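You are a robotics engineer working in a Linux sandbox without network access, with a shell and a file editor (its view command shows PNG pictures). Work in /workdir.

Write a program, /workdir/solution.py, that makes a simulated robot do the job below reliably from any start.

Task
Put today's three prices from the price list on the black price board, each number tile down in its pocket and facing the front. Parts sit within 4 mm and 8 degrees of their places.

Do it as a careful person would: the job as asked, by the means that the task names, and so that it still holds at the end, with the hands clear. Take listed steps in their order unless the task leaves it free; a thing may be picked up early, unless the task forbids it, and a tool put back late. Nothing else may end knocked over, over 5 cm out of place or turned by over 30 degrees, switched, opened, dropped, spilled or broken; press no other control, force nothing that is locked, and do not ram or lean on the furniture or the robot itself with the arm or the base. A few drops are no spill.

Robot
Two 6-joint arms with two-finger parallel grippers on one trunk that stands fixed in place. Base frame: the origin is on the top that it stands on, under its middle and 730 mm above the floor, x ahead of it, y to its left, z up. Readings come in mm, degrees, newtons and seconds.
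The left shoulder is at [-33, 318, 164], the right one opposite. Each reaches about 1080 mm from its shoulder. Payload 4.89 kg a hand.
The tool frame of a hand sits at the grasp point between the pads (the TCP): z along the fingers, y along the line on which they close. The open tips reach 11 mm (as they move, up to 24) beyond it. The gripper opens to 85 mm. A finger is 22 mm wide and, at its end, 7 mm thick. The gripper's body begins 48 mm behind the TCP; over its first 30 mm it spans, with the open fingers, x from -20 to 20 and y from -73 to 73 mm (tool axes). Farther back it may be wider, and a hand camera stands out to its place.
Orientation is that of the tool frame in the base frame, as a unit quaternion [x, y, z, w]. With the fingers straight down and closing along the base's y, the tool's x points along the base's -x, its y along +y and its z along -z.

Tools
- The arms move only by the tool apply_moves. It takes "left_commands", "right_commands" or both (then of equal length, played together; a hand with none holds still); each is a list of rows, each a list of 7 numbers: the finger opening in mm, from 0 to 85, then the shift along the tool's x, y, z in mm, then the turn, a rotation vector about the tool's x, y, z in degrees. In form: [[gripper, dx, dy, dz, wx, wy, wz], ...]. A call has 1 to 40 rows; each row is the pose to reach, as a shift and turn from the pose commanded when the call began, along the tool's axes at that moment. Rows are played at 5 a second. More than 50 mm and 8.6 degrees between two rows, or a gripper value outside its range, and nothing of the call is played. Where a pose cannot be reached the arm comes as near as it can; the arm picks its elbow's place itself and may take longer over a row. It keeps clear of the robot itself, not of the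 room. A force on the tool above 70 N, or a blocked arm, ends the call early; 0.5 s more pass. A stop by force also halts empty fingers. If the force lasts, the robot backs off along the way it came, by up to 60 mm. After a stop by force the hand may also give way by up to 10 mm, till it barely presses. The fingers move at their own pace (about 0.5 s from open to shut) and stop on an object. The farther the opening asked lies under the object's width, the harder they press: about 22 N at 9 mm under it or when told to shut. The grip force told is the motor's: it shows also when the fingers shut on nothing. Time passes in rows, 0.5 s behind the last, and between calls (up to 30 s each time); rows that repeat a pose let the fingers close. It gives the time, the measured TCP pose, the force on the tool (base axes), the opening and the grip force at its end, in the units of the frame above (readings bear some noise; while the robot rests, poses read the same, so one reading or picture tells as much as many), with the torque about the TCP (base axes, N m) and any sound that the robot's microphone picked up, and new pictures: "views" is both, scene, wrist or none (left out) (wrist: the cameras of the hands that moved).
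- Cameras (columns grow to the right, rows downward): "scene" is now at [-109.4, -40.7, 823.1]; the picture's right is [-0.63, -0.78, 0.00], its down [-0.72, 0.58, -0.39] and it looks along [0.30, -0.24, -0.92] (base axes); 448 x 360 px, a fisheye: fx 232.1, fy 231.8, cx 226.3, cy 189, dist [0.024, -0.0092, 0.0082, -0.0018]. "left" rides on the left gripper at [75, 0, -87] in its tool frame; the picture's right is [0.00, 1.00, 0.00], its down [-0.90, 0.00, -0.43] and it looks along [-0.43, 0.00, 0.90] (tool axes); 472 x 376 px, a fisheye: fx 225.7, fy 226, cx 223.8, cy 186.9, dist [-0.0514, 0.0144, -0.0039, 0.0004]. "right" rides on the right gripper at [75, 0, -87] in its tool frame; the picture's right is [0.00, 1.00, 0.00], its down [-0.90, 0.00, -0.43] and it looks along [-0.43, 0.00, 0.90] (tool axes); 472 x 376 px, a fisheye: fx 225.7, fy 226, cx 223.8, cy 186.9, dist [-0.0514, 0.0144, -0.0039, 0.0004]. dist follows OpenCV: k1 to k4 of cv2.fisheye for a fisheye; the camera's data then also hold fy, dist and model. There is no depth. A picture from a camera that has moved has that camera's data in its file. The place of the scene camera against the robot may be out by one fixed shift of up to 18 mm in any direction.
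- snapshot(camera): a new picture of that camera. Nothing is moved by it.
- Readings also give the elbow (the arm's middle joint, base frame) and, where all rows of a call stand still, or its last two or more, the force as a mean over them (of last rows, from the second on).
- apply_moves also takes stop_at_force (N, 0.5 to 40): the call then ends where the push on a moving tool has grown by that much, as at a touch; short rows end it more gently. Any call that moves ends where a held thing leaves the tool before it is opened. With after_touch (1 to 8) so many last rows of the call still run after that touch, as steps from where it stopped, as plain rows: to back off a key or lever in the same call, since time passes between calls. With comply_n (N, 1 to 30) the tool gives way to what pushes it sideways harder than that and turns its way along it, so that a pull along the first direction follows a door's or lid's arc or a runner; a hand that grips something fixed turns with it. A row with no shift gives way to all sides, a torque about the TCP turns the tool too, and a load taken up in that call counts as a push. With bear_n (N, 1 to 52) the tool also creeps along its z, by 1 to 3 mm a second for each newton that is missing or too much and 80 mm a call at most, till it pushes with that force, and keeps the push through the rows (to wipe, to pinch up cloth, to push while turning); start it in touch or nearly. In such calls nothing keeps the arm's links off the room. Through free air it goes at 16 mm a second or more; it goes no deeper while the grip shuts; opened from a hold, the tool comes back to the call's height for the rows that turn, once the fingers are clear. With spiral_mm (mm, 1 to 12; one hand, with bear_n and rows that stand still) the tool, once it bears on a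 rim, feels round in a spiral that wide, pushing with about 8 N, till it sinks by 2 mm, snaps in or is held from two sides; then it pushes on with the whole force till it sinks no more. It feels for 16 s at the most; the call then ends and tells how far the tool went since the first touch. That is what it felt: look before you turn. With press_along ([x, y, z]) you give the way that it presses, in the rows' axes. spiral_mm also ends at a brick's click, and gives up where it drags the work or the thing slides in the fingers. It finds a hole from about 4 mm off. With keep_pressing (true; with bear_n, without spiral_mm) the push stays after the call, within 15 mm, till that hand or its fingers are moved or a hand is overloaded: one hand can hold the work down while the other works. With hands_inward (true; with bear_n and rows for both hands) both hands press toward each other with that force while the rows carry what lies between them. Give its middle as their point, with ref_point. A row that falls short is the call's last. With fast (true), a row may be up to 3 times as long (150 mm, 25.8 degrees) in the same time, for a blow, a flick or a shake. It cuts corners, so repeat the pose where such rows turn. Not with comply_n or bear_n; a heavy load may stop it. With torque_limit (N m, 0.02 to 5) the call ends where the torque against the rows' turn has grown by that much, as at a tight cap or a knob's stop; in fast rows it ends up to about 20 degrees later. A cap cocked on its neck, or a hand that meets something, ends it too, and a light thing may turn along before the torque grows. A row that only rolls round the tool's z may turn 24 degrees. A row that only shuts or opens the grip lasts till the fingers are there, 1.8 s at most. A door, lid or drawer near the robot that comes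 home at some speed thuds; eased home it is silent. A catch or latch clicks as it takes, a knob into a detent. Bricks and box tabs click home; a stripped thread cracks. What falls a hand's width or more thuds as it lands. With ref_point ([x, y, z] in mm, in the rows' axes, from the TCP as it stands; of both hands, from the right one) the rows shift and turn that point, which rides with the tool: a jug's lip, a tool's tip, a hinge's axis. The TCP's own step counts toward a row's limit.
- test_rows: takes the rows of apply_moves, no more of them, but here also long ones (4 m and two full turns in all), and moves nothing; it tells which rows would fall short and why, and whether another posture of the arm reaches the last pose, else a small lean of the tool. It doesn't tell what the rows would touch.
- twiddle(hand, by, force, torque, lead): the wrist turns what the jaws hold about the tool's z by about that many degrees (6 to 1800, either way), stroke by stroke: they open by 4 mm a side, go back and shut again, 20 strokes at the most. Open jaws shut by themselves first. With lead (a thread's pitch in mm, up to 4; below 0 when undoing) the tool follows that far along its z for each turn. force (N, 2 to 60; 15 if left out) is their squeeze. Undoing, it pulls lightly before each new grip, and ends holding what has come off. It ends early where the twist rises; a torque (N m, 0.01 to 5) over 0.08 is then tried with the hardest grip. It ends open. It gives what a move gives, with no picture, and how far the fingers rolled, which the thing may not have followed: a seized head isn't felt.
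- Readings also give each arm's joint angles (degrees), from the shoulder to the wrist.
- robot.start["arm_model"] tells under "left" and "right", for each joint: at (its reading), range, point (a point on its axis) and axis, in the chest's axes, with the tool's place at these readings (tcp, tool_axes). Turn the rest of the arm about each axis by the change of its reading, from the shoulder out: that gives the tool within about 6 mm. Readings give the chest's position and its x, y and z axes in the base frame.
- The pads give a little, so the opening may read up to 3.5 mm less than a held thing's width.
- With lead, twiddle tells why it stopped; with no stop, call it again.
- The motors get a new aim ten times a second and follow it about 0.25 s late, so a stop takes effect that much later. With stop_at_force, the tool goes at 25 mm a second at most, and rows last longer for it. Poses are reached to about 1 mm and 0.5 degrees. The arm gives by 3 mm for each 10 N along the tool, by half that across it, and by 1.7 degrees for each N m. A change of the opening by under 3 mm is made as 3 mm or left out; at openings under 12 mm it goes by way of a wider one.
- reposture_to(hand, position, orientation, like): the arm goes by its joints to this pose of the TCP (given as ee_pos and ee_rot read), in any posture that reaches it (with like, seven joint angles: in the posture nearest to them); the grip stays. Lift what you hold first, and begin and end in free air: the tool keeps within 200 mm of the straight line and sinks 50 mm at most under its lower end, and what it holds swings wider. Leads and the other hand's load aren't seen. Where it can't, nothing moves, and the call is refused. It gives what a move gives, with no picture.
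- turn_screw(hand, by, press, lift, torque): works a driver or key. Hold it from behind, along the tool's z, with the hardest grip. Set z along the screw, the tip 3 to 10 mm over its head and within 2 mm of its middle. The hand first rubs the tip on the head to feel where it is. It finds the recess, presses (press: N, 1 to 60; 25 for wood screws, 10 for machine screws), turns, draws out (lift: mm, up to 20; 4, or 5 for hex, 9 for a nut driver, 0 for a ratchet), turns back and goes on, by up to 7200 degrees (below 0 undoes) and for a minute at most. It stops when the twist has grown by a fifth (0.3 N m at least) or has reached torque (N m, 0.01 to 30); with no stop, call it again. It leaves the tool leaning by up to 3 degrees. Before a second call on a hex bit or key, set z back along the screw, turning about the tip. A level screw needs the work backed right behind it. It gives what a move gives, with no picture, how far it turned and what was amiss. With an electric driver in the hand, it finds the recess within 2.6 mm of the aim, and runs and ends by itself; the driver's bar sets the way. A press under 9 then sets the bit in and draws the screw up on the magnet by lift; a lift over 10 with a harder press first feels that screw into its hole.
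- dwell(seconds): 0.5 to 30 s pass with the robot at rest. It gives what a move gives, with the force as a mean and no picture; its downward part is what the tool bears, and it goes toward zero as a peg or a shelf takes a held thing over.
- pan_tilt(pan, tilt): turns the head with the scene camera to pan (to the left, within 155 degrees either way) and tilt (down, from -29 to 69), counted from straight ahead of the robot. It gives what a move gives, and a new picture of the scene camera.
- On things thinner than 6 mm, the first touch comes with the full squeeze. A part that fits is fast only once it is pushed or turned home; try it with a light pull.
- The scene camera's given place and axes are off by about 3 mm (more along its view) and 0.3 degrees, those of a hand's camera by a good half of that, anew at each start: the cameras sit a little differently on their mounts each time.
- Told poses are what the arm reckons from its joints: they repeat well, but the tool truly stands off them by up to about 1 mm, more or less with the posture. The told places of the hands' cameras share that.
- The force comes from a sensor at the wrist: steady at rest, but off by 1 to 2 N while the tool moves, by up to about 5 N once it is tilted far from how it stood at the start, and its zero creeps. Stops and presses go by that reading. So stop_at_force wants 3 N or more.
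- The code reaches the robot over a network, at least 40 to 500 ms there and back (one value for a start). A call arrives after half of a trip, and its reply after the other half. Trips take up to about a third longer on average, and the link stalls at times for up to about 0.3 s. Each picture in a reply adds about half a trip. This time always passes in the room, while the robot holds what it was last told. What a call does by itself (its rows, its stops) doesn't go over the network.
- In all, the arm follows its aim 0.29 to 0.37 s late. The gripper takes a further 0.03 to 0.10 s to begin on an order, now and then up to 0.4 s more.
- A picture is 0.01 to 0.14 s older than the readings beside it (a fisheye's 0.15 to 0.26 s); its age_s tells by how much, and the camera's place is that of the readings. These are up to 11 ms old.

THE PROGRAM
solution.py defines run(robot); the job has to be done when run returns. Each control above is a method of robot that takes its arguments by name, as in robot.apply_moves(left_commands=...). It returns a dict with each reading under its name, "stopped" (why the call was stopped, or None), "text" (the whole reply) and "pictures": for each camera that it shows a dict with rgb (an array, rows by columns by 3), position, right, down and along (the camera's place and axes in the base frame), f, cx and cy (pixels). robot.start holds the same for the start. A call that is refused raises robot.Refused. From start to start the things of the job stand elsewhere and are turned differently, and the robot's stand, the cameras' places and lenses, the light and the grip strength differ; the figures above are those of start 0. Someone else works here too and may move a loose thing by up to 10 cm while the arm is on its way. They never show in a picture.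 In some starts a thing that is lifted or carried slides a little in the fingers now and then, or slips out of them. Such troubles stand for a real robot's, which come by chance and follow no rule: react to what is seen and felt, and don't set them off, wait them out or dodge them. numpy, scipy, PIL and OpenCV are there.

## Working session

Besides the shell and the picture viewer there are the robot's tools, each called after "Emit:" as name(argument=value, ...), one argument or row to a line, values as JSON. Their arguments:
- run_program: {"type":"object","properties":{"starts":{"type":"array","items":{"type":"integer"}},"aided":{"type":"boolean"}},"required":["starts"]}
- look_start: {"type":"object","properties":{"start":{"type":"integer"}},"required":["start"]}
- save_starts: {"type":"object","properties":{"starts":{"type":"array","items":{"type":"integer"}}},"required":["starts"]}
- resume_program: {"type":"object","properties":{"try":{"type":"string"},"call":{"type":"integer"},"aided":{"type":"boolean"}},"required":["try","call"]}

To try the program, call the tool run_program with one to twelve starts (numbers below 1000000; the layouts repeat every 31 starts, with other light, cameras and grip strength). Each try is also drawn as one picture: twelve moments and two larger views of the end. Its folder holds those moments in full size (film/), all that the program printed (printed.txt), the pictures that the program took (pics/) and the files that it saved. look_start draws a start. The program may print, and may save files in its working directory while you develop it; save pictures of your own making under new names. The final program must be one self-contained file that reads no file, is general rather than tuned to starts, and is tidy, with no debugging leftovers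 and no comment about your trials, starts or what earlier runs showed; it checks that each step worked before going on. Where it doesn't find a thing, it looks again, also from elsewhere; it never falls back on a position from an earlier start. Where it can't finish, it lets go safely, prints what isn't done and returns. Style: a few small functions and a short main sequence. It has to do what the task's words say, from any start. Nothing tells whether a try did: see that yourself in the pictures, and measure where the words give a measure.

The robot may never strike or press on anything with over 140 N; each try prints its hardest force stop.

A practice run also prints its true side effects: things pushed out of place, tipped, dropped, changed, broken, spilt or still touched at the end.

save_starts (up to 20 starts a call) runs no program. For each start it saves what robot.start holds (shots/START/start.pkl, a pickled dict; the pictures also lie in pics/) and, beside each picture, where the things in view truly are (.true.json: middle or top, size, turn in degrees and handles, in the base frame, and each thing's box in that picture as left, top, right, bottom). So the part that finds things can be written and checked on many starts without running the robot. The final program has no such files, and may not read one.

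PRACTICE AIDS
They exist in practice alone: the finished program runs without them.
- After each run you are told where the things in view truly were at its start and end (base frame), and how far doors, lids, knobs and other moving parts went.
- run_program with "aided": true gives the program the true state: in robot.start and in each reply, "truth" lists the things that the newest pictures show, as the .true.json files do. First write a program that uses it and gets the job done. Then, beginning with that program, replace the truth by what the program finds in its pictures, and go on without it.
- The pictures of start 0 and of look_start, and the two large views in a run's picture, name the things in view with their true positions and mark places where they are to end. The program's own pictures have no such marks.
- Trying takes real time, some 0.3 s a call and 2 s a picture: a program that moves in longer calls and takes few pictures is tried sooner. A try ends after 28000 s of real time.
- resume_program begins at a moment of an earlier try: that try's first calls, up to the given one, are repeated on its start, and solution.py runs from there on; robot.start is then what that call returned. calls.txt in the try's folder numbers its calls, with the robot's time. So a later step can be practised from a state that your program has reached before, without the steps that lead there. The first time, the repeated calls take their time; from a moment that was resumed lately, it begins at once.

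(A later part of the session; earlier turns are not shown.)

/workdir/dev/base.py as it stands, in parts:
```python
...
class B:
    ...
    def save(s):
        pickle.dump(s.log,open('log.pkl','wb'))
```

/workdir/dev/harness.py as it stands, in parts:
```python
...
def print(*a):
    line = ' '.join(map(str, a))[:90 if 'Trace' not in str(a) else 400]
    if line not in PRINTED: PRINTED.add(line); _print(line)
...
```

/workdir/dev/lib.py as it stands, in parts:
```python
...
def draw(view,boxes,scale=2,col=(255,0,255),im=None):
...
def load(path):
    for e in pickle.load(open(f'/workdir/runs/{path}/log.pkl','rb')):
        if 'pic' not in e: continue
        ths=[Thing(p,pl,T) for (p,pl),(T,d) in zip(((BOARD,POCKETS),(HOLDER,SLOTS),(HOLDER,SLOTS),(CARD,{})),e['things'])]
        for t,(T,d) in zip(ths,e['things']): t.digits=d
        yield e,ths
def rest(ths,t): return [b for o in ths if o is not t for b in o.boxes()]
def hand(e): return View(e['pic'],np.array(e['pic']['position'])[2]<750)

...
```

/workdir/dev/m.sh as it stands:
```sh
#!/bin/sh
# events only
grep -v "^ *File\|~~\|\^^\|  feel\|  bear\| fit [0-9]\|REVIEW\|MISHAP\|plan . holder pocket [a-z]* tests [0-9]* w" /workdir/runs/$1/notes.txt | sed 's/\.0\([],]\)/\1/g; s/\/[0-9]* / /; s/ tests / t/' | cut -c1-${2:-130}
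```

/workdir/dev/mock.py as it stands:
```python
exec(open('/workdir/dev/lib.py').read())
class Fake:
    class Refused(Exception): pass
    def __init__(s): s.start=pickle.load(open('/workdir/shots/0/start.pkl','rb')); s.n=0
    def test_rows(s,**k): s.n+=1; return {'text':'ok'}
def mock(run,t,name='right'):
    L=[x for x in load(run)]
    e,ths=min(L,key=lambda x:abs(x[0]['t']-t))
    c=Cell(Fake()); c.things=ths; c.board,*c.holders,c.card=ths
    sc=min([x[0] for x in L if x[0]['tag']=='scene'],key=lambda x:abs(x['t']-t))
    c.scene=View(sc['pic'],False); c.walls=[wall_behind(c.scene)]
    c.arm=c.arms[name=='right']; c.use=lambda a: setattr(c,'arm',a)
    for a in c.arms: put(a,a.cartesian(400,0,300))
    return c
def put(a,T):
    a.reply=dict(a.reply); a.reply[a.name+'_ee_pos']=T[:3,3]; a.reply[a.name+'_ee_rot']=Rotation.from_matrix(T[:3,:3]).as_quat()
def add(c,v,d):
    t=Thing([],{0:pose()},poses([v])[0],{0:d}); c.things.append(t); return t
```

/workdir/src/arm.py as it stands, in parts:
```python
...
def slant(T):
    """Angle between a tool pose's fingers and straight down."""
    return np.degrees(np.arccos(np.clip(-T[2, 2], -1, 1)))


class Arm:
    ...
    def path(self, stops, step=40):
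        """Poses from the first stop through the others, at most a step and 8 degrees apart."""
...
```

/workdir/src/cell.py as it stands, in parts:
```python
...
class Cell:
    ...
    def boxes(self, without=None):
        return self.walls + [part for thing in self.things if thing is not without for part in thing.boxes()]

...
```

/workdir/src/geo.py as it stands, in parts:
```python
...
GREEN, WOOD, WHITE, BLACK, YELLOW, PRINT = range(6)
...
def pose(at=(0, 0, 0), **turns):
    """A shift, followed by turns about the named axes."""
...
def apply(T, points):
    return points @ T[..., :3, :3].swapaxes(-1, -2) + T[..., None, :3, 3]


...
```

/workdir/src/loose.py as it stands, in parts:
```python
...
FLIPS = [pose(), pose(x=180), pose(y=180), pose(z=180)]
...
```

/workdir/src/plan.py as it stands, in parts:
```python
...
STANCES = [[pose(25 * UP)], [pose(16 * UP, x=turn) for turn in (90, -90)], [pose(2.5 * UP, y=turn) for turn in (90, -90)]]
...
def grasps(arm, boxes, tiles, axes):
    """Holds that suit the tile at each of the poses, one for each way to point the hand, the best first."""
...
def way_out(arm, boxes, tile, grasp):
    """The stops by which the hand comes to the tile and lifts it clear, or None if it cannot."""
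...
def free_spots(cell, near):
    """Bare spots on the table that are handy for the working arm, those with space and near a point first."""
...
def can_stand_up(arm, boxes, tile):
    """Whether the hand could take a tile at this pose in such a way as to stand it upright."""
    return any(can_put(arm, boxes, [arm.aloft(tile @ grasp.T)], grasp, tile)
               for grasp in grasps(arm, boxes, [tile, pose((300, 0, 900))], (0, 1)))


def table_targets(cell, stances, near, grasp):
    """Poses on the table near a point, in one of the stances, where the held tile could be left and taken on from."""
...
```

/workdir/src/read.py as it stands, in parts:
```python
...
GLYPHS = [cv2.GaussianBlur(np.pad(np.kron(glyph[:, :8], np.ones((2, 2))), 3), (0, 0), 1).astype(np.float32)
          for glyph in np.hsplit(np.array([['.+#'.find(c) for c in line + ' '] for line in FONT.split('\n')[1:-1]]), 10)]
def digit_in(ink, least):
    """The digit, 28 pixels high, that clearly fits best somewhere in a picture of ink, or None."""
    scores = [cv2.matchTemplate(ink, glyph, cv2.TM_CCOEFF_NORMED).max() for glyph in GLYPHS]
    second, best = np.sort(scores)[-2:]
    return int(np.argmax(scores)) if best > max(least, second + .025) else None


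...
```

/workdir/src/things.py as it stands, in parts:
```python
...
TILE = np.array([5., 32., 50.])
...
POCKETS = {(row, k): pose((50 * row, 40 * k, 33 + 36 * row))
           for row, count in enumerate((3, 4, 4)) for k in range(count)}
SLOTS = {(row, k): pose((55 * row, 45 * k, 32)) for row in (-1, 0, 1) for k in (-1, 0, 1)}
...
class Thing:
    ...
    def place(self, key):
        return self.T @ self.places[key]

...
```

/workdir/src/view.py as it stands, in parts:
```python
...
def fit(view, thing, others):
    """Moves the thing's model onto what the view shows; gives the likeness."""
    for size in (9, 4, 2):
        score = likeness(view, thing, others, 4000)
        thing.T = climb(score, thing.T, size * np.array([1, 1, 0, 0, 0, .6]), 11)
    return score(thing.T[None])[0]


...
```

Emit:
run_program(
  starts=[171,172,173,174,176,178,180,181,182,183,185,175],
  aided=true,
)

```text
start 171: the program ran to its end; ended at 671 s after 358 calls; force stops 0; side effects: none; picture: runs/021_start171/film.png
truly, at the start (base frame, mm): number two tile middle [355.0, 164.0, 32.0], turned -79.0 degrees; number four tile middle [301.0, 153.0, 32.0], turned -79.0 degrees; number five tile middle [398.0, -362.0, 32.0], turned -105.0 degrees; number zero tile middle [400.0, 219.0, 32.0], turned -79.0 degrees; number one tile middle [346.0, 208.0, 32.0], turned -79.0 degrees; number nine tile middle [292.0, -333.0, 32.0], turned -105.0 degrees; number zero tile middle [409.0, 175.0, 32.0], turned -79.0 degrees; number zero tile middle [418.0, 130.0, 32.0], turned -79.0 degrees; number eight tile middle [322.0, -434.0, 32.0], turned -105.0 degrees; number seven tile middle [334.0, -391.0, 32.0], turned -105.0 degrees; number five tile middle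 [387.0, -405.0, 32.0], turned -105.0 degrees; price list middle [569.0, -54.0, 133.0], turned -86.0 degrees; number six tile middle [375.0, -449.0, 32.0], turned -105.0 degrees; number six tile middle [345.0, -347.0, 32.0], turned -105.0 degrees; number three tile middle [364.0, 120.0, 32.0], turned -79.0 degrees; tile holder middle [334.0, -391.0, 9.0], turned -105.0 degrees
truly, at the end (base frame, mm): number two tile middle [337.0, -128.0, 105.0], turned -90.0 degrees; number four tile middle [337.0, -168.0, 105.0], turned -90.0 degrees; number five tile middle [337.0, -208.0, 105.0], turned -90.0 degrees; number zero tile middle [337.0, -248.0, 105.0], turned -90.0 degrees; number one tile middle [287.0, -128.0, 69.0], turned -90.0 degrees; number nine tile middle [287.0, -168.0, 69.0], turned -90.0 degrees; number zero tile middle [287.0, -208.0, 69.0], turned -90.0 degrees; number zero tile middle [287.0, -248.0, 69.0], turned -90.0 degrees; number eight tile middle [237.0, -168.0, 33.0], turned -90.0 degrees; number seven tile middle [237.0, -208.0, 33.0], turned -90.0 degrees; number five tile middle [237.0, -248.0, 33.0], turned -90.0 degrees
end 671 926

start 172: the program ran to its end; ended at 1138 s after 860 calls; force stops 0; side effects: none; picture: runs/021_start172/film.png
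truly, at the start (base frame, mm): number two tile middle [278.0, 73.0, 32.0], turned -56.0 degrees; number four tile middle [233.0, 42.0, 32.0], turned -56.0 degrees; number five tile middle [340.0, -470.0, 32.0], turned -99.0 degrees; number zero tile middle [299.0, 141.0, 32.0], turned -56.0 degrees; number one tile middle [253.0, 110.0, 32.0], turned -56.0 degrees; number nine tile middle [231.0, -453.0, 32.0], turned -99.0 degrees; number zero tile middle [324.0, 104.0, 32.0], turned -56.0 degrees; number zero tile middle [349.0, 66.0, 32.0], turned -56.0 degrees; number eight tile middle [272.0, -551.0, 32.0], turned -99.0 degrees; number seven tile middle [279.0, -506.0, 32.0], turned -99.0 degrees; number five tile middle [333.0, -515.0, 32.0], turned -99.0 degrees; price list middle [615.0, -251.0, 133.0], turned -89.0 degrees; number three tile middle [304.0, 36.0, 32.0], turned -56.0 degrees
truly, at the end (base frame, mm): number two tile middle [337.0, -228.0, 105.0], turned -90.0 degrees; number four tile middle [337.0, -268.0, 105.0], turned -90.0 degrees; number five tile middle [337.0, -308.0, 105.0], turned -90.0 degrees; number zero tile middle [337.0, -348.0, 105.0], turned -90.0 degrees; number one tile middle [287.0, -228.0, 69.0], turned -90.0 degrees; number nine tile middle [287.0, -268.0, 69.0], turned -90.0 degrees; number zero tile middle [287.0, -308.0, 69.0], turned -90.0 degrees; number zero tile middle [287.0, -348.0, 69.0], turned -90.0 degrees; number eight tile middle [237.0, -268.0, 33.0], turned -90.0 degrees; number seven tile middle [237.0, -308.0, 33.0], turned -90.0 degrees; number five tile middle [237.0, -348.0, 33.0], turned -90.0 degrees; mill rotor middle [420.0, 535.0, 66.0], turned -90.0 degrees
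end 1138 1617

start 173: the program ran to its end; ended at 903 s after 632 calls; force stops 0; side effects: none; picture: runs/021_start173/film.png
truly, at the start (base frame, mm): number two tile middle [327.0, 108.0, 32.0], turned -119.0 degrees; number four tile middle [279.0, 135.0, 32.0], turned -119.0 degrees; number five tile middle [435.0, -434.0, 32.0], turned -103.0 degrees; number zero tile middle [397.0, 120.0, 32.0], turned -119.0 degrees; number one tile middle [349.0, 147.0, 32.0], turned -119.0 degrees; number nine tile middle [328.0, -408.0, 32.0], turned -103.0 degrees; number zero tile middle [375.0, 81.0, 32.0], turned -119.0 degrees; number zero tile middle [353.0, 42.0, 32.0], turned -119.0 degrees; number eight tile middle [360.0, -509.0, 32.0], turned -103.0 degrees; number seven tile middle [371.0, -465.0, 32.0], turned -103.0 degrees; number five tile middle [424.0, -478.0, 32.0], turned -103.0 degrees; number three tile middle [305.0, 69.0, 32.0], turned -119.0 degrees; price list middle [601.0, -276.0, 133.0], turned -87.0 degrees; tile holder middle [327.0, 108.0, 9.0], turned -119.0 degrees; number three tile middle [301.0, 174.0, 32.0], turned -119.0 degrees
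truly, at the end (base frame, mm): number two tile middle [337.0, -178.0, 105.0], turned -90.0 degrees; number four tile middle [337.0, -218.0, 105.0], turned -90.0 degrees; number five tile middle [337.0, -258.0, 105.0], turned -90.0 degrees; number zero tile middle [337.0, -298.0, 105.0], turned -90.0 degrees; number one tile middle [287.0, -178.0, 69.0], turned -90.0 degrees; number nine tile middle [287.0, -218.0, 69.0], turned -90.0 degrees; number zero tile middle [287.0, -258.0, 69.0], turned -89.0 degrees; number zero tile middle [287.0, -298.0, 69.0], turned -90.0 degrees; number eight tile middle [237.0, -218.0, 33.0], turned -90.0 degrees; number seven tile middle [237.0, -258.0, 33.0], turned -90.0 degrees; number five tile middle [237.0, -298.0, 33.0], turned -90.0 degrees
end 903 1311

start 174: the program ran to its end; ended at 1611 s after 1263 calls; force stops 0; side effects: none; picture: runs/021_start174/film.png
truly, at the start (base frame, mm): number two tile middle [109.0, 211.0, 32.0], turned -123.0 degrees; number four tile middle [63.0, 241.0, 32.0], turned -123.0 degrees; number five tile middle [281.0, -269.0, 32.0], turned -79.0 degrees; number zero tile middle [179.0, 218.0, 32.0], turned -123.0 degrees; number one tile middle [133.0, 248.0, 32.0], turned -123.0 degrees; number nine tile middle [173.0, -290.0, 32.0], turned -79.0 degrees; number zero tile middle [155.0, 180.0, 32.0], turned -123.0 degrees; number zero tile middle [130.0, 143.0, 32.0], turned -123.0 degrees; number eight tile middle [245.0, -368.0, 32.0], turned -79.0 degrees; number seven tile middle [236.0, -324.0, 32.0], turned -79.0 degrees; number five tile middle [290.0, -313.0, 32.0], turned -79.0 degrees; price list middle [388.0, 6.0, 133.0], turned -76.0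 degrees; number six tile middle [299.0, -357.0, 32.0], turned -79.0 degrees; tile holder middle [236.0, -324.0, 9.0], turned -79.0 degrees; number six tile middle [227.0, -279.0, 32.0], turned -79.0 degrees
truly, at the end (base frame, mm): number two tile middle [187.0, -78.0, 105.0], turned -90.0 degrees; number four tile middle [187.0, -118.0, 105.0], turned -90.0 degrees; number five tile middle [187.0, -158.0, 105.0], turned -90.0 degrees; number zero tile middle [137.0, -158.0, 69.0], turned -90.0 degrees; number one tile middle [137.0, -78.0, 69.0], turned -90.0 degrees; number nine tile middle [137.0, -118.0, 69.0], turned -90.0 degrees; number zero tile middle [390.0, 435.0, 16.0], turned 90.0 degrees; number zero tile middle [137.0, -198.0, 69.0], turned -90.0 degrees; number eight tile middle [87.0, -118.0, 33.0], turned -90.0 degrees; number seven tile middle [87.0, -158.0, 33.0], turned -90.0 degrees; number five tile middle [87.0, -198.0, 33.0], turned -90.0 degrees
Setback: there is no tile with a 0
The prices are not all set: these pockets (row from the front, place from the right) are n
end 1611 2252

start 176: the program ran to its end; ended at 506 s after 324 calls; force stops 0; side effects: none; picture: runs/021_start176/film.png
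truly, at the start (base frame, mm): number two tile middle [371.0, 166.0, 32.0], turned -81.0 degrees; number four tile middle [316.0, 157.0, 32.0], turned -81.0 degrees; number five tile middle [346.0, -396.0, 32.0], turned -118.0 degrees; number zero tile middle [419.0, 218.0, 32.0], turned -81.0 degrees; number one tile middle [364.0, 210.0, 32.0], turned -81.0 degrees; number nine tile middle [248.0, -345.0, 32.0], turned -118.0 degrees; number zero tile middle [425.0, 174.0, 32.0], turned -81.0 degrees; number zero tile middle [432.0, 129.0, 32.0], turned -81.0 degrees; number eight tile middle [255.0, -450.0, 32.0], turned -118.0 degrees; number seven tile middle [276.0, -411.0, 32.0], turned -118.0 degrees; number five tile middle [325.0, -436.0, 32.0], turned -118.0 degrees; price list middle [605.0, -155.0, 133.0], turned -92.0 degrees; number three tile middle [378.0, 121.0, 32.0], turned -81.0 degrees; number six tile middle [297.0, -371.0, 32.0], turned -118.0 degrees; number six tile middle [304.0, -476.0, 32.0], turned -118.0 degrees; tile holder middle [276.0, -411.0, 9.0], turned -118.0 degrees
truly, at the end (base frame, mm): number two tile middle [337.0, -129.0, 105.0], turned -90.0 degrees; number four tile middle [337.0, -169.0, 105.0], turned -90.0 degrees; number five tile middle [337.0, -208.0, 105.0], turned -90.0 degrees; number zero tile middle [337.0, -249.0, 105.0], turned -90.0 degrees; number one tile middle [287.0, -129.0, 69.0], turned -90.0 degrees; number nine tile middle [287.0, -168.0, 69.0], turned -90.0 degrees; number zero tile middle [287.0, -208.0, 69.0], turned -90.0 degrees; number zero tile middle [287.0, -248.0, 69.0], turned -90.0 degrees; number eight tile middle [237.0, -168.0, 33.0], turned -90.0 degrees; number seven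 tile middle [237.0, -208.0, 33.0], turned -90.0 degrees; number five tile middle [237.0, -248.0, 33.0], turned -90.0 degrees
end 506 721

start 178: the program ran to its end; ended at 780 s after 485 calls; force stops 0; side effects: none; picture: runs/021_start178/film.png
truly, at the start (base frame, mm): number two tile middle [228.0, 112.0, 32.0], turned -87.0 degrees; number four tile middle [173.0, 110.0, 32.0], turned -87.0 degrees; number five tile middle [339.0, -427.0, 32.0], turned -107.0 degrees; number zero tile middle [280.0, 160.0, 32.0], turned -87.0 degrees; number one tile middle [226.0, 157.0, 32.0], turned -87.0 degrees; number nine tile middle [234.0, -394.0, 32.0], turned -107.0 degrees; number zero tile middle [283.0, 115.0, 32.0], turned -87.0 degrees; number zero tile middle [285.0, 70.0, 32.0], turned -87.0 degrees; number eight tile middle [260.0, -496.0, 32.0], turned -107.0 degrees; number seven tile middle [273.0, -453.0, 32.0], turned -107.0 degrees; number five tile middle [326.0, -470.0, 32.0], turned -107.0 degrees; price list middle [557.0, -117.0, 133.0], turned -79.0 degrees; number six tile middle [313.0, -513.0, 32.0], turned -107.0 degrees; number six tile middle [287.0, -410.0, 32.0], turned -107.0 degrees; tile holder middle [273.0, -453.0, 9.0], turned -107.0 degrees; number three tile middle [230.0, 67.0, 32.0], turned -87.0 degrees
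truly, at the end (base frame, mm): number two tile middle [337.0, -179.0, 105.0], turned -90.0 degrees; number four tile middle [337.0, -218.0, 105.0], turned -90.0 degrees; number five tile middle [337.0, -258.0, 105.0], turned -90.0 degrees; number zero tile middle [337.0, -299.0, 105.0], turned -90.0 degrees; number one tile middle [287.0, -178.0, 69.0], turned -90.0 degrees; number nine tile middle [287.0, -218.0, 69.0], turned -90.0 degrees; number zero tile middle [286.0, -258.0, 69.0], turned -90.0 degrees; number zero tile middle [286.0, -298.0, 69.0], turned -90.0 degrees; number eight tile middle [237.0, -219.0, 33.0], turned -90.0 degrees; number seven tile middle [237.0, -259.0, 33.0], turned -90.0 degrees; number five tile middle [237.0, -298.0, 33.0], turned -90.0 degrees
end 780 1174

start 180: the program ran to its end; ended at 1361 s after 1072 calls; force stops 0; side effects: none; picture: runs/021_start180/film.png
truly, at the start (base frame, mm): number two tile middle [239.0, 69.0, 32.0], turned -113.0 degrees; number four tile middle [188.0, 90.0, 32.0], turned -113.0 degrees; number five tile middle [379.0, -465.0, 32.0], turned -83.0 degrees; number zero tile middle [307.0, 88.0, 32.0], turned -113.0 degrees; number one tile middle [257.0, 110.0, 32.0], turned -113.0 degrees; number nine tile middle [270.0, -479.0, 32.0], turned -83.0 degrees; number zero tile middle [289.0, 47.0, 32.0], turned -113.0 degrees; number zero tile middle [272.0, 6.0, 32.0], turned -113.0 degrees; number eight tile middle [336.0, -561.0, 32.0], turned -83.0 degrees; number seven tile middle [330.0, -516.0, 32.0], turned -83.0 degrees; number five tile middle [385.0, -509.0, 32.0], turned -83.0 degrees; price list middle [500.0, -121.0, 133.0], turned -92.0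 degrees; number three tile middle [221.0, 27.0, 32.0], turned -113.0 degrees; tile holder middle [239.0, 69.0, 9.0], turned -113.0 degrees; number three tile middle [206.0, 132.0, 32.0], turned -113.0 degrees
truly, at the end (base frame, mm): number two tile middle [337.0, -228.0, 105.0], turned -90.0 degrees; number four tile middle [337.0, -268.0, 105.0], turned -90.0 degrees; number five tile middle [337.0, -308.0, 105.0], turned -90.0 degrees; number zero tile middle [337.0, -348.0, 105.0], turned -90.0 degrees; number one tile middle [287.0, -228.0, 69.0], turned -90.0 degrees; number nine tile middle [287.0, -268.0, 69.0], turned -90.0 degrees; number zero tile middle [287.0, -308.0, 69.0], turned -90.0 degrees; number zero tile middle [287.0, -348.0, 69.0], turned -90.0 degrees; number eight tile middle [237.0, -268.0, 33.0], turned -90.0 degrees; number seven tile middle [237.0, -308.0, 33.0], turned -90.0 degrees; number five tile middle [237.0, -348.0, 33.0], turned -90.0 degrees; mill rotor middle [420.0, 535.0, 66.0], turned -90.0 degrees
end 1361 1939

start 181: the program ran to its end; ended at 1183 s after 702 calls; force stops 0; side effects: none; picture: runs/021_start181/film.png
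truly, at the start (base frame, mm): number two tile middle [208.0, 67.0, 32.0], turned -99.0 degrees; number four tile middle [154.0, 75.0, 32.0], turned -99.0 degrees; number five tile middle [423.0, -397.0, 32.0], turned -100.0 degrees; number zero tile middle [269.0, 103.0, 32.0], turned -99.0 degrees; number one tile middle [215.0, 112.0, 32.0], turned -99.0 degrees; number nine tile middle [314.0, -379.0, 32.0], turned -100.0 degrees; number zero tile middle [263.0, 59.0, 32.0], turned -99.0 degrees; number zero tile middle [256.0, 14.0, 32.0], turned -99.0 degrees; number eight tile middle [354.0, -477.0, 32.0], turned -100.0 degrees; number seven tile middle [361.0, -433.0, 32.0], turned -100.0 degrees; number five tile middle [415.0, -442.0, 32.0], turned -100.0 degrees; price list middle [489.0, -51.0, 133.0], turned -86.0 degrees; number six tile middle [408.0, -486.0, 32.0], turned -100.0 degrees; number six tile middle [369.0, -388.0, 32.0], turned -100.0 degrees; tile holder middle [361.0, -433.0, 9.0], turned -100.0 degrees
truly, at the end (base frame, mm): number two tile middle [337.0, -178.0, 105.0], turned -90.0 degrees; number four tile middle [337.0, -218.0, 105.0], turned -90.0 degrees; number zero tile middle [337.0, -298.0, 105.0], turned -89.0 degrees; number one tile middle [287.0, -178.0, 69.0], turned -90.0 degrees; number nine tile middle [287.0, -218.0, 69.0], turned -90.0 degrees; number zero tile middle [287.0, -258.0, 69.0], turned -91.0 degrees; number zero tile middle [287.0, -298.0, 69.0], turned -90.0 degrees; number eight tile middle [237.0, -218.0, 33.0], turned -90.0 degrees; number seven tile middle [237.0, -258.0, 33.0], turned -90.0 degrees; number five tile middle [237.0, -298.0, 33.0], turned -90.0 degrees
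Setback: there is no tile with a 5
The prices are not all set: these pockets (row from the front, place from the right) are n
end 1183 1690

start 182: the program ran to its end; ended at 1026 s after 680 calls; force stops 0; side effects: none; picture: runs/021_start182/film.png
truly, at the start (base frame, mm): number two tile middle [151.0, 170.0, 32.0], turned -109.0 degrees; number four tile middle [99.0, 188.0, 32.0], turned -109.0 degrees; number five tile middle [345.0, -258.0, 32.0], turned -94.0 degrees; number zero tile middle [218.0, 195.0, 32.0], turned -109.0 degrees; number one tile middle [166.0, 213.0, 32.0], turned -109.0 degrees; number nine tile middle [236.0, -250.0, 32.0], turned -94.0 degrees; number zero tile middle [203.0, 152.0, 32.0], turned -109.0 degrees; number zero tile middle [189.0, 110.0, 32.0], turned -109.0 degrees; number eight tile middle [284.0, -344.0, 32.0], turned -94.0 degrees; number seven tile middle [287.0, -299.0, 32.0], turned -94.0 degrees; number five tile middle [342.0, -303.0, 32.0], turned -94.0 degrees; price list middle [545.0, 25.0, 133.0], turned -107.0 degrees; number six tile middle [338.0, -348.0, 32.0], turned -94.0 degrees
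truly, at the end (base frame, mm): number two tile middle [337.0, -28.0, 105.0], turned -90.0 degrees; number four tile middle [337.0, -68.0, 105.0], turned -90.0 degrees; number five tile middle [337.0, -108.0, 105.0], turned -90.0 degrees; number zero tile middle [337.0, -148.0, 105.0], turned -90.0 degrees; number one tile middle [287.0, -28.0, 69.0], turned -90.0 degrees; number nine tile middle [287.0, -68.0, 69.0], turned -90.0 degrees; number zero tile middle [287.0, -108.0, 69.0], turned -90.0 degrees; number zero tile middle [287.0, -148.0, 69.0], turned -90.0 degrees; number eight tile middle [237.0, -68.0, 33.0], turned -90.0 degrees; number seven tile middle [237.0, -108.0, 33.0], turned -90.0 degrees; number five tile middle [237.0, -148.0, 33.0], turned -90.0 degrees
end 1026 1520

start 183: the program ran to its end; ended at 843 s after 465 calls; force stops 0; side effects: none; picture: runs/021_start183/film.png
truly, at the start (base frame, mm): number five tile middle [345.0, -392.0, 32.0], turned -115.0 degrees; number zero tile middle [234.0, 134.0, 32.0], turned -120.0 degrees; number one tile middle [187.0, 162.0, 32.0], turned -120.0 degrees; number nine tile middle [246.0, -345.0, 32.0], turned -115.0 degrees; number zero tile middle [211.0, 95.0, 32.0], turned -120.0 degrees; number zero tile middle [189.0, 57.0, 32.0], turned -120.0 degrees; number eight tile middle [257.0, -450.0, 32.0], turned -115.0 degrees; number seven tile middle [276.0, -410.0, 32.0], turned -115.0 degrees; number five tile middle [326.0, -433.0, 32.0], turned -115.0 degrees; price list middle [581.0, -131.0, 133.0], turned -94.0 degrees
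truly, at the end (base frame, mm): number two tile middle [337.0, -128.0, 105.0], turned -90.0 degrees; number four tile middle [337.0, -168.0, 105.0], turned -90.0 degrees; number five tile middle [337.0, -208.0, 105.0], turned -90.0 degrees; number zero tile middle [337.0, -248.0, 105.0], turned -90.0 degrees; number one tile middle [287.0, -128.0, 69.0], turned -90.0 degrees; number nine tile middle [287.0, -168.0, 69.0], turned -90.0 degrees; number zero tile middle [287.0, -208.0, 69.0], turned -90.0 degrees; number zero tile middle [287.0, -248.0, 69.0], turned -90.0 degrees; number eight tile middle [237.0, -168.0, 33.0], turned -90.0 degrees; number seven tile middle [237.0, -208.0, 33.0], turned -90.0 degrees; number five tile middle [237.0, -248.0, 33.0], turned -90.0 degrees
end 842 1220

start 185: the program ran to its end; ended at 1685 s after 1015 calls; force stops 0; side effects: none; picture: runs/021_start185/film.png
truly, at the start (base frame, mm): number two tile middle [308.0, 62.0, 32.0], turned -59.0 degrees; number four tile middle [260.0, 34.0, 32.0], turned -59.0 degrees; number five tile middle [297.0, -414.0, 32.0], turned -61.0 degrees; number zero tile middle [332.0, 129.0, 32.0], turned -59.0 degrees; number one tile middle [284.0, 101.0, 32.0], turned -59.0 degrees; number nine tile middle [201.0, -468.0, 32.0], turned -61.0 degrees; number zero tile middle [355.0, 90.0, 32.0], turned -59.0 degrees; number zero tile middle [378.0, 52.0, 32.0], turned -59.0 degrees; number eight tile middle [292.0, -520.0, 32.0], turned -61.0 degrees; number seven tile middle [271.0, -481.0, 32.0], turned -61.0 degrees; number five tile middle [319.0, -454.0, 32.0], turned -61.0 degrees; price list middle [531.0, -183.0, 133.0], turned -88.0 degrees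; number three tile middle [331.0, 23.0, 32.0], turned -59.0 degrees; tile holder middle [308.0, 62.0, 9.0], turned -59.0 degrees
truly, at the end (base frame, mm): number two tile middle [337.0, -228.0, 105.0], turned -90.0 degrees; number four tile middle [337.0, -268.0, 105.0], turned -90.0 degrees; number five tile middle [337.0, -308.0, 105.0], turned -90.0 degrees; number zero tile middle [337.0, -348.0, 105.0], turned -90.0 degrees; number one tile middle [287.0, -228.0, 69.0], turned -90.0 degrees; number nine tile middle [287.0, -268.0, 69.0], turned -89.0 degrees; number zero tile middle [287.0, -308.0, 69.0], turned -90.0 degrees; number zero tile middle [287.0, -348.0, 69.0], turned -90.0 degrees; number eight tile middle [237.0, -268.0, 33.0], turned -90.0 degrees; number seven tile middle [237.0, -308.0, 33.0], turned -90.0 degrees; number five tile middle [237.0, -348.0, 33.0], turned -90.0 degrees; mill rotor middle [420.0, 535.0, 66.0], turned -90.0 degrees
end 1684 2114

start 175: the program ran to its end; ended at 1143 s after 833 calls; force stops 0; side effects: none; picture: runs/021_start175/film.png
truly, at the start (base frame, mm): number two tile middle [351.0, 21.0, 32.0], turned -78.0 degrees; number four tile middle [298.0, 10.0, 32.0], turned -78.0 degrees; number five tile middle [304.0, -496.0, 32.0], turned -101.0 degrees; number zero tile middle [396.0, 77.0, 32.0], turned -78.0 degrees; number one tile middle [342.0, 65.0, 32.0], turned -78.0 degrees; number nine tile middle [196.0, -474.0, 32.0], turned -101.0 degrees; number zero tile middle [405.0, 33.0, 32.0], turned -78.0 degrees; number zero tile middle [415.0, -11.0, 32.0], turned -78.0 degrees; number eight tile middle [232.0, -573.0, 32.0], turned -101.0 degrees; number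 seven tile middle [241.0, -529.0, 32.0], turned -101.0 degrees; number five tile middle [295.0, -540.0, 32.0], turned -101.0 degrees; number three tile middle [361.0, -23.0, 32.0], turned -78.0 degrees; price list middle [497.0, -331.0, 133.0], turned -103.0 degrees; tile holder middle [351.0, 21.0, 9.0], turned -78.0 degrees; number three tile middle [288.0, 54.0, 32.0], turned -78.0 degrees
truly, at the end (base frame, mm): number two tile middle [337.0, -228.0, 105.0], turned -90.0 degrees; number four tile middle [337.0, -269.0, 105.0], turned -90.0 degrees; number five tile middle [337.0, -309.0, 105.0], turned -90.0 degrees; number zero tile middle [337.0, -348.0, 105.0], turned -90.0 degrees; number one tile middle [287.0, -228.0, 69.0], turned -90.0 degrees; number nine tile middle [287.0, -268.0, 69.0], turned -90.0 degrees; number zero tile middle [286.0, -309.0, 69.0], turned -90.0 degrees; number zero tile middle [287.0, -348.0, 69.0], turned -91.0 degrees; number eight tile middle [237.0, -268.0, 33.0], turned -90.0 degrees; number seven tile middle [237.0, -308.0, 33.0], turned -90.0 degrees; number five tile middle [237.0, -348.0, 33.0], turned -90.0 degrees; mill rotor middle [420.0, 535.0, 66.0], turned -90.0 degrees
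end 1143 1612
```

```bash
cd /workdir; cat > dev/k.sh <<'E'
#!/bin/sh
# compact events
/workdir/dev/m.sh $1 200 | grep -v "survey\|calib\|prices\|read holder True\|read board True [-0-9]*$\|END\|SHORT.*None$\|STANCE[01] .* NONE" | sed 's/FIT_TILE/FIT/; s/\(-\?[0-9]\.[0-9]\)[0-9]/\1/g; s/, / /g; s/ lift [12] to//; s/ area [0-9]*//; s/plan //' | awk '/TRUE|turned/{$1=""; printf " %s", $0; next}{printf "\n%s", $0}' | cut -c1-${2:-170}; echo
E
chmod +x dev/k.sh; dev/k.sh 021_start174 | tail -22; dev/k.sh 021_start181
```

```text
899 None tile STANCE2 right t1 NONE
915   SHORT right [160.4 37 183.1 -0 179.8 -0.5] [160.2 37.2 146.3 0 179.8 -0.5] 4.0 stopped in row 3 (right hand): the held thing left the tool; the commanded pose is no
931 FIT 75 5 [159 38 71] [163 32 85] [0 1 0] 244  TRUE {('zero' 162 32 74 -102 90)}  turned [0 1 0] 0
946 DRAG [159 -2 77] True
962 0 tile STANCE1 left t16 w 5.0 slant 0 [375 360 16]
1008 FIT 81 5 [160 19 71] [159 31 76] [0.2 0.9 0.0] 314  TRUE {('zero' 162 32 74 -102 90)}  turned [0.2 0.9 0.0] None
1057 None tile STANCE2 right t1 NONE
1073   SHORT right [159.2 70.3 183 -0.4 179.8 -0.4] [158.8 70.1 146.6 -0.4 179.9 -0.4] 4.0 stopped in row 3 (right hand): the held thing left the tool; the commanded pose
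1090 FIT 86 5 [159 71 71] [164 69 82] [0 1 0] 332  TRUE {('zero' 164 70 74 -96 90)}  turned [0 1 0] 0
1112 DRAG [159 31 76] True
1128 0 tile STANCE1 left t46 w 50.0 slant 0 [375 360 16]
1204 FIT 91 5 [375 360 15] [378 362 16] [0 1 0] 539  TRUE {('zero' 377 361 16 88 90)}  turned [0 -1 0] None
1270 None tile STANCE1 left t15 w 5.0 slant 0 [465 360 16]
1317 FIT 96 3 [465 360 15] [465 360 16] [0 1 0] 514  TRUE {('zero' 464 361 16 -45 90) ('zero' 377 361 16 88 90)}  turned [0 1 0] 0
1347 0 tile STANCE1 left t5 w 5.0 slant 0 [390 435 16]
1385 FIT 100 3 [464 361 15] [467 360 16] [0 1 0] 475  TRUE {('zero' 464 361 16 -45 90) ('zero' 467 360 16 -48 90)}  turned [-0 1 0] 0
1416 0 tile STANCE1 left t5 w 5.0 slant 0 [390 435 16]
1456 FIT 103 5 [390 435 15] [390 436 16] [0 1 0] 640  TRUE {('zero' 390 435 16 90 90)}  turned [0 1 -0] 8
1456 SETBACK there is no tile with a 0
1600 FIT 131 5 [390 436 15] [390 436 16] [0 1 0] 639  TRUE {('zero' 390 435 16 90 90)}  turned [0 1 0] 8
1600 SETBACK there is no tile with a 0


408 DROP right [402 -346 150]
452 FIT 30 5 [388 -322 15] [393 -278 2] [1 0 0] 806  TRUE {('five' 391 -281 6 180 90)}  turned [-1 0 -0] 5
497 5 tile STANCE2 left t2 NONE
512 DRAG [393 -278 2] False
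512 SETBACK there is no tile with a 5
602 DROP left [255 -25 154]
638 FIT 39 5 [271 -57 35] [259 20 32] [0.0 0.9 0.3] 381  TRUE {('two' 257 20 30 -98 70)}
661 FIT 44 5 [259 20 33] [259 20 33] [0.0 0.9 0.3] 491  TRUE {('two' 257 20 30 -98 70)}  turned [-0.0 -0.9 0.3] 2
661 2 tile STANCE0 right t11 w 5.0 slant 23 [360 210 25]
741 FIT 49 5 [360 210 15] [361 210 25] [0 0 1] 694  TRUE {('two' 360 209 25 135 0)}  turned [0 -0 1] 2
741 2 tile pocket left t3 w 5.0 slant 0 [338 -178 105]
943 FIT 77 5 [393 -278 15] [393 -280 2] [1 0 0] 588  TRUE {('five' 391 -281 6 180 90)}  turned [-1 -0 -0] 5
988 5 tile STANCE2 left t2 NONE
1002 DRAG [393 -280 2] False
1002 SETBACK there is no tile with a 5
1123 FIT 104 5 [393 -280 15] [393 -279 2] [1 0 0] 593  TRUE {('five' 391 -281 6 180 90)}  turned [-1 -0 -0] 5
1169 5 tile STANCE2 left t2 NONE
1183 DRAG [393 -279 2] False
1183 SETBACK there is no tile with a 5
```

```bash
cd /workdir; export OMP_NUM_THREADS=1 OPENBLAS_NUM_THREADS=1; grep "STANCE" runs/021_start181/notes.txt | head -3; cat > dev/w10.py <<'E'
exec(open('/workdir/dev/mock.py').read())
def ring(run,t): return [x for x in load(run) if x[0]['tag']=='ring' and abs(x[0]['t']-t)<2]
c=mock('021_start181',452); R=ring('021_start181',452); T=R[-1][0]['T']; print(T.round(2))
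for name in (0,1):
    c.arm=a=c.arms[name]; gs=grasps(a,c.boxes(),[T],range(3))
    print([(int(g.opening-13),round(slant(T@g.T)),int(g.area),bool(way_out(a,c.boxes(),T,g))) for g in gs])
ims=[draw(hand(x[0]),c.boxes()+[(T,TILE/2,WHITE)],1)[:260,40:440] for x in R[:4]]
R=ring('021_start174',1456); T=R[-1][0]['T']; faces=[]
for x in R:
    v=hand(x[0])
    for f in FLIPS:
        front = T@f @ pose((-TILE[0] / 2, 0, 7.5)); to=v.eye-front[:3,3]; cs=-front[:3,0]@to/norm(to)
        if cs<.25: continue
        face = v.face(front, np.arange(15, -16, -1.), np.arange(21, -22, -1.)); ink=1 - face[..., 1] / face[..., 0]
        sc=np.array([cv2.matchTemplate(ink, g, cv2.TM_CCOEFF_NORMED).max() for g in GLYPHS]); print(round(cs,2),np.argsort(-sc)[:3],np.sort(-sc)[:3].round(2))
        faces.append(cv2.resize((face[...,::-1]*120).clip(0,255).astype(np.uint8),None,fx=4,fy=4))
row=np.hstack(faces); row=np.pad(row,((0,0),(0,1600-row.shape[1]),(0,0)))
cv2.imwrite('dev/out.png',np.vstack([np.hstack(ims),row]))
E
python dev/w10.py
```

```text
469/36 plan 5 tile STANCE0 left tests 1 NONE
483/37 plan 5 tile STANCE1 left tests 2 NONE
497/37 plan 5 tile STANCE2 left tests 2 NONE
[[ 0.0000e+00 -9.9000e-01  1.2000e-01  3.9272e+02]
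 [ 0.0000e+00  1.2000e-01  9.9000e-01 -2.7804e+02]
 [-1.0000e+00 -0.0000e+00  0.0000e+00  2.5000e+00]
 [ 0.0000e+00  0.0000e+00  0.0000e+00  1.0000e+00]]
[]
[]
0.57 [8 6 0] [-0.33 -0.33 -0.33]
0.57 [0 8 6] [-0.4  -0.4  -0.37]
0.27 [8 6 4] [-0.84 -0.81 -0.81]
0.28 [6 8 4] [-0.44 -0.38 -0.38]
0.27 [8 0 6] [-0.88 -0.84 -0.84]
0.26 [6 8 5] [-0.48 -0.38 -0.37]
0.29 [2 7 8] [-0.43 -0.42 -0.42]
0.28 [4 3 9] [-0.47 -0.45 -0.44]
```

View /workdir/dev/out.png

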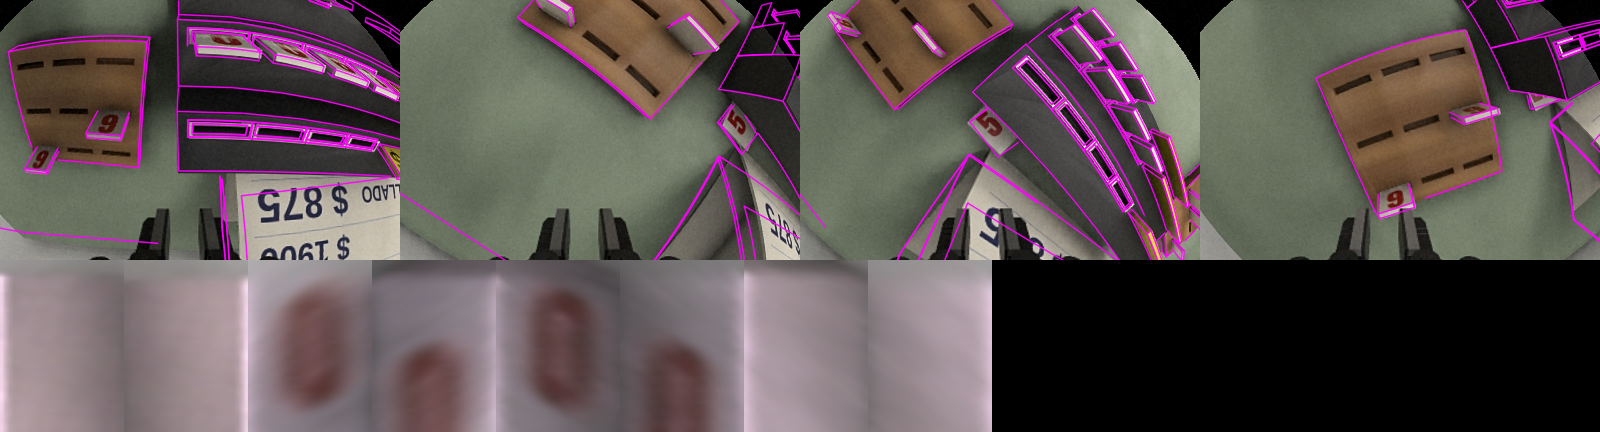

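```bash
cd /workdir; export OMP_NUM_THREADS=1 OPENBLAS_NUM_THREADS=1; grep "STANCE0" runs/021_start174/notes.txt | tail -4 | cut -c1-70; cat > dev/w13.py <<'E'
exec(open('/workdir/dev/mock.py').read())
out=[]
PR=dict(zip(POCKETS,map(int,'24501900875'[::-1]))); LAY=[dict(zip(SLOTS,s)) for s in ('--9876655','-43321000')]
for run in sorted(glob.glob('/workdir/runs/'+sys.argv[1])):
    for e,ths in load(os.path.basename(run)):
        if e['tag']!='holder' and e['tag']!='board': continue
        v=hand(e)
        if e['tag']=='holder':
            t=min(ths[1:3],key=lambda t:norm(t.T[:3,3]-v.eye))
            if fit(v,t,rest(ths,t))<.7: continue
            lay=LAY[int(t.T[1,3]>-100)]; todo=[(k,int(lay[k])) for k in t.digits if lay[k]!='-']
        else: t=ths[0]; todo=[(k,PR[k]) for k in t.digits]
        for k,d in todo:
            front=t.place(k)@pose((-2.5,0,7.5)); to=apply(inv(front),v.eye[None])[0]; dist=norm(to); to/=dist
            if -to[0]<.2: continue
            face=v.face(front,np.arange(15,-16,-1.),np.arange(21,-22,-1.)); out.append((-to[0],abs(to[1]),dist,d,-1 if (r:=digit_in(1-face[...,1]/face[...,0],.87)) is None else r))
np.save(sys.argv[2],out)
E
python dev/w13.py '020*' /tmp/r1.npy 2>/dev/null & python dev/w13.py '021*' /tmp/r2.npy 2>/dev/null; wait; python - <<'E'
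import numpy as np
a=np.r_[np.load('/tmp/r1.npy'),np.load('/tmp/r2.npy')]
for lo,hi in zip((.2,.25,.3,.35,.4,.5,.6),(.25,.3,.35,.4,.5,.6,1)):
    b=a[(a[:,0]>=lo)&(a[:,0]<hi)]; print(lo,len(b),'right',(b[:,3]==b[:,4]).sum(),'wrong',b[(b[:,3]!=b[:,4])&(b[:,4]>=0)].round(2).tolist())
E
```

```text
1128/118 plan 0 tile STANCE0 left tests 1 NONE
1264/129 plan None tile STANCE0 right tests 1 NONE
1341/135 plan 0 tile STANCE0 right tests 1 NONE
1409/144 plan 0 tile STANCE0 right tests 1 NONE
0.2 106 right 2 wrong [[0.25, 0.14, 208.38, 5.0, 8.0], [0.25, 0.13, 207.6, 6.0, 8.0]]
0.25 307 right 142 wrong [[0.27, 0.13, 192.84, 5.0, 8.0]]
0.3 66 right 41 wrong []
0.35 66 right 43 wrong []
0.4 207 right 160 wrong []
0.5 206 right 183 wrong []
0.6 290 right 283 wrong []
```

```bash
cd /workdir; export OMP_NUM_THREADS=1 OPENBLAS_NUM_THREADS=1; cat > dev/w10.py <<'E'
exec(open('/workdir/dev/mock.py').read())
def ring(run,t): return [x for x in load(run) if x[0]['tag']=='ring' and abs(x[0]['t']-t)<2]
for tt in (1204,1317):
  c=mock('021_start174',tt,'left'); T0=ring('021_start174',tt)[-1][0]['T']; a=c.arm
  print('spots',[s[:2].astype(int).tolist() for s in free_spots(c,T0[:3,3])],c.walls[0][0][0,3]-50)
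  for f in FLIPS:
    T=T0@f; gs=grasps(a,c.boxes(),[T],range(3))
    print(T[2,:3].round(),T[:2,2].round(1),can_stand_up(a,c.boxes(),T),[(int(g.opening-13),round(slant(T@g.T)),round(slant(g.T)),len(list(table_targets(c,STANCES[0],T[:3,3],g))),bool(way_out(a,c.boxes(),T,g))) for g in gs if slant(g.T)<50])
E
python dev/w10.py
```

```text
spots [[375, 360], [420, 435], [0, -225]] 550.0
[-0.  1.  0.] [-0. -1.] False []
[-0. -1. -0.] [0. 1.] True [(5, 45, 45, 13, True), (5, 45, 45, 13, True)]
[ 0.  1. -0.] [0. 1.] True [(5, 45, 45, 13, True), (5, 45, 45, 13, True)]
[ 0. -1.  0.] [-0. -1.] False []
spots [[405, 390], [375, 315], [0, -225]] 550.0
[0. 1. 0.] [ 0.7 -0.7] False []
[ 0. -1. -0.] [-0.7  0.7] True [(5, 45, 45, 12, True), (5, 45, 45, 12, True)]
[-0.  1. -0.] [-0.7  0.7] True [(5, 45, 45, 12, True), (5, 45, 45, 12, True)]
[ 0. -1.  0.] [ 0.7 -0.7] False []
```

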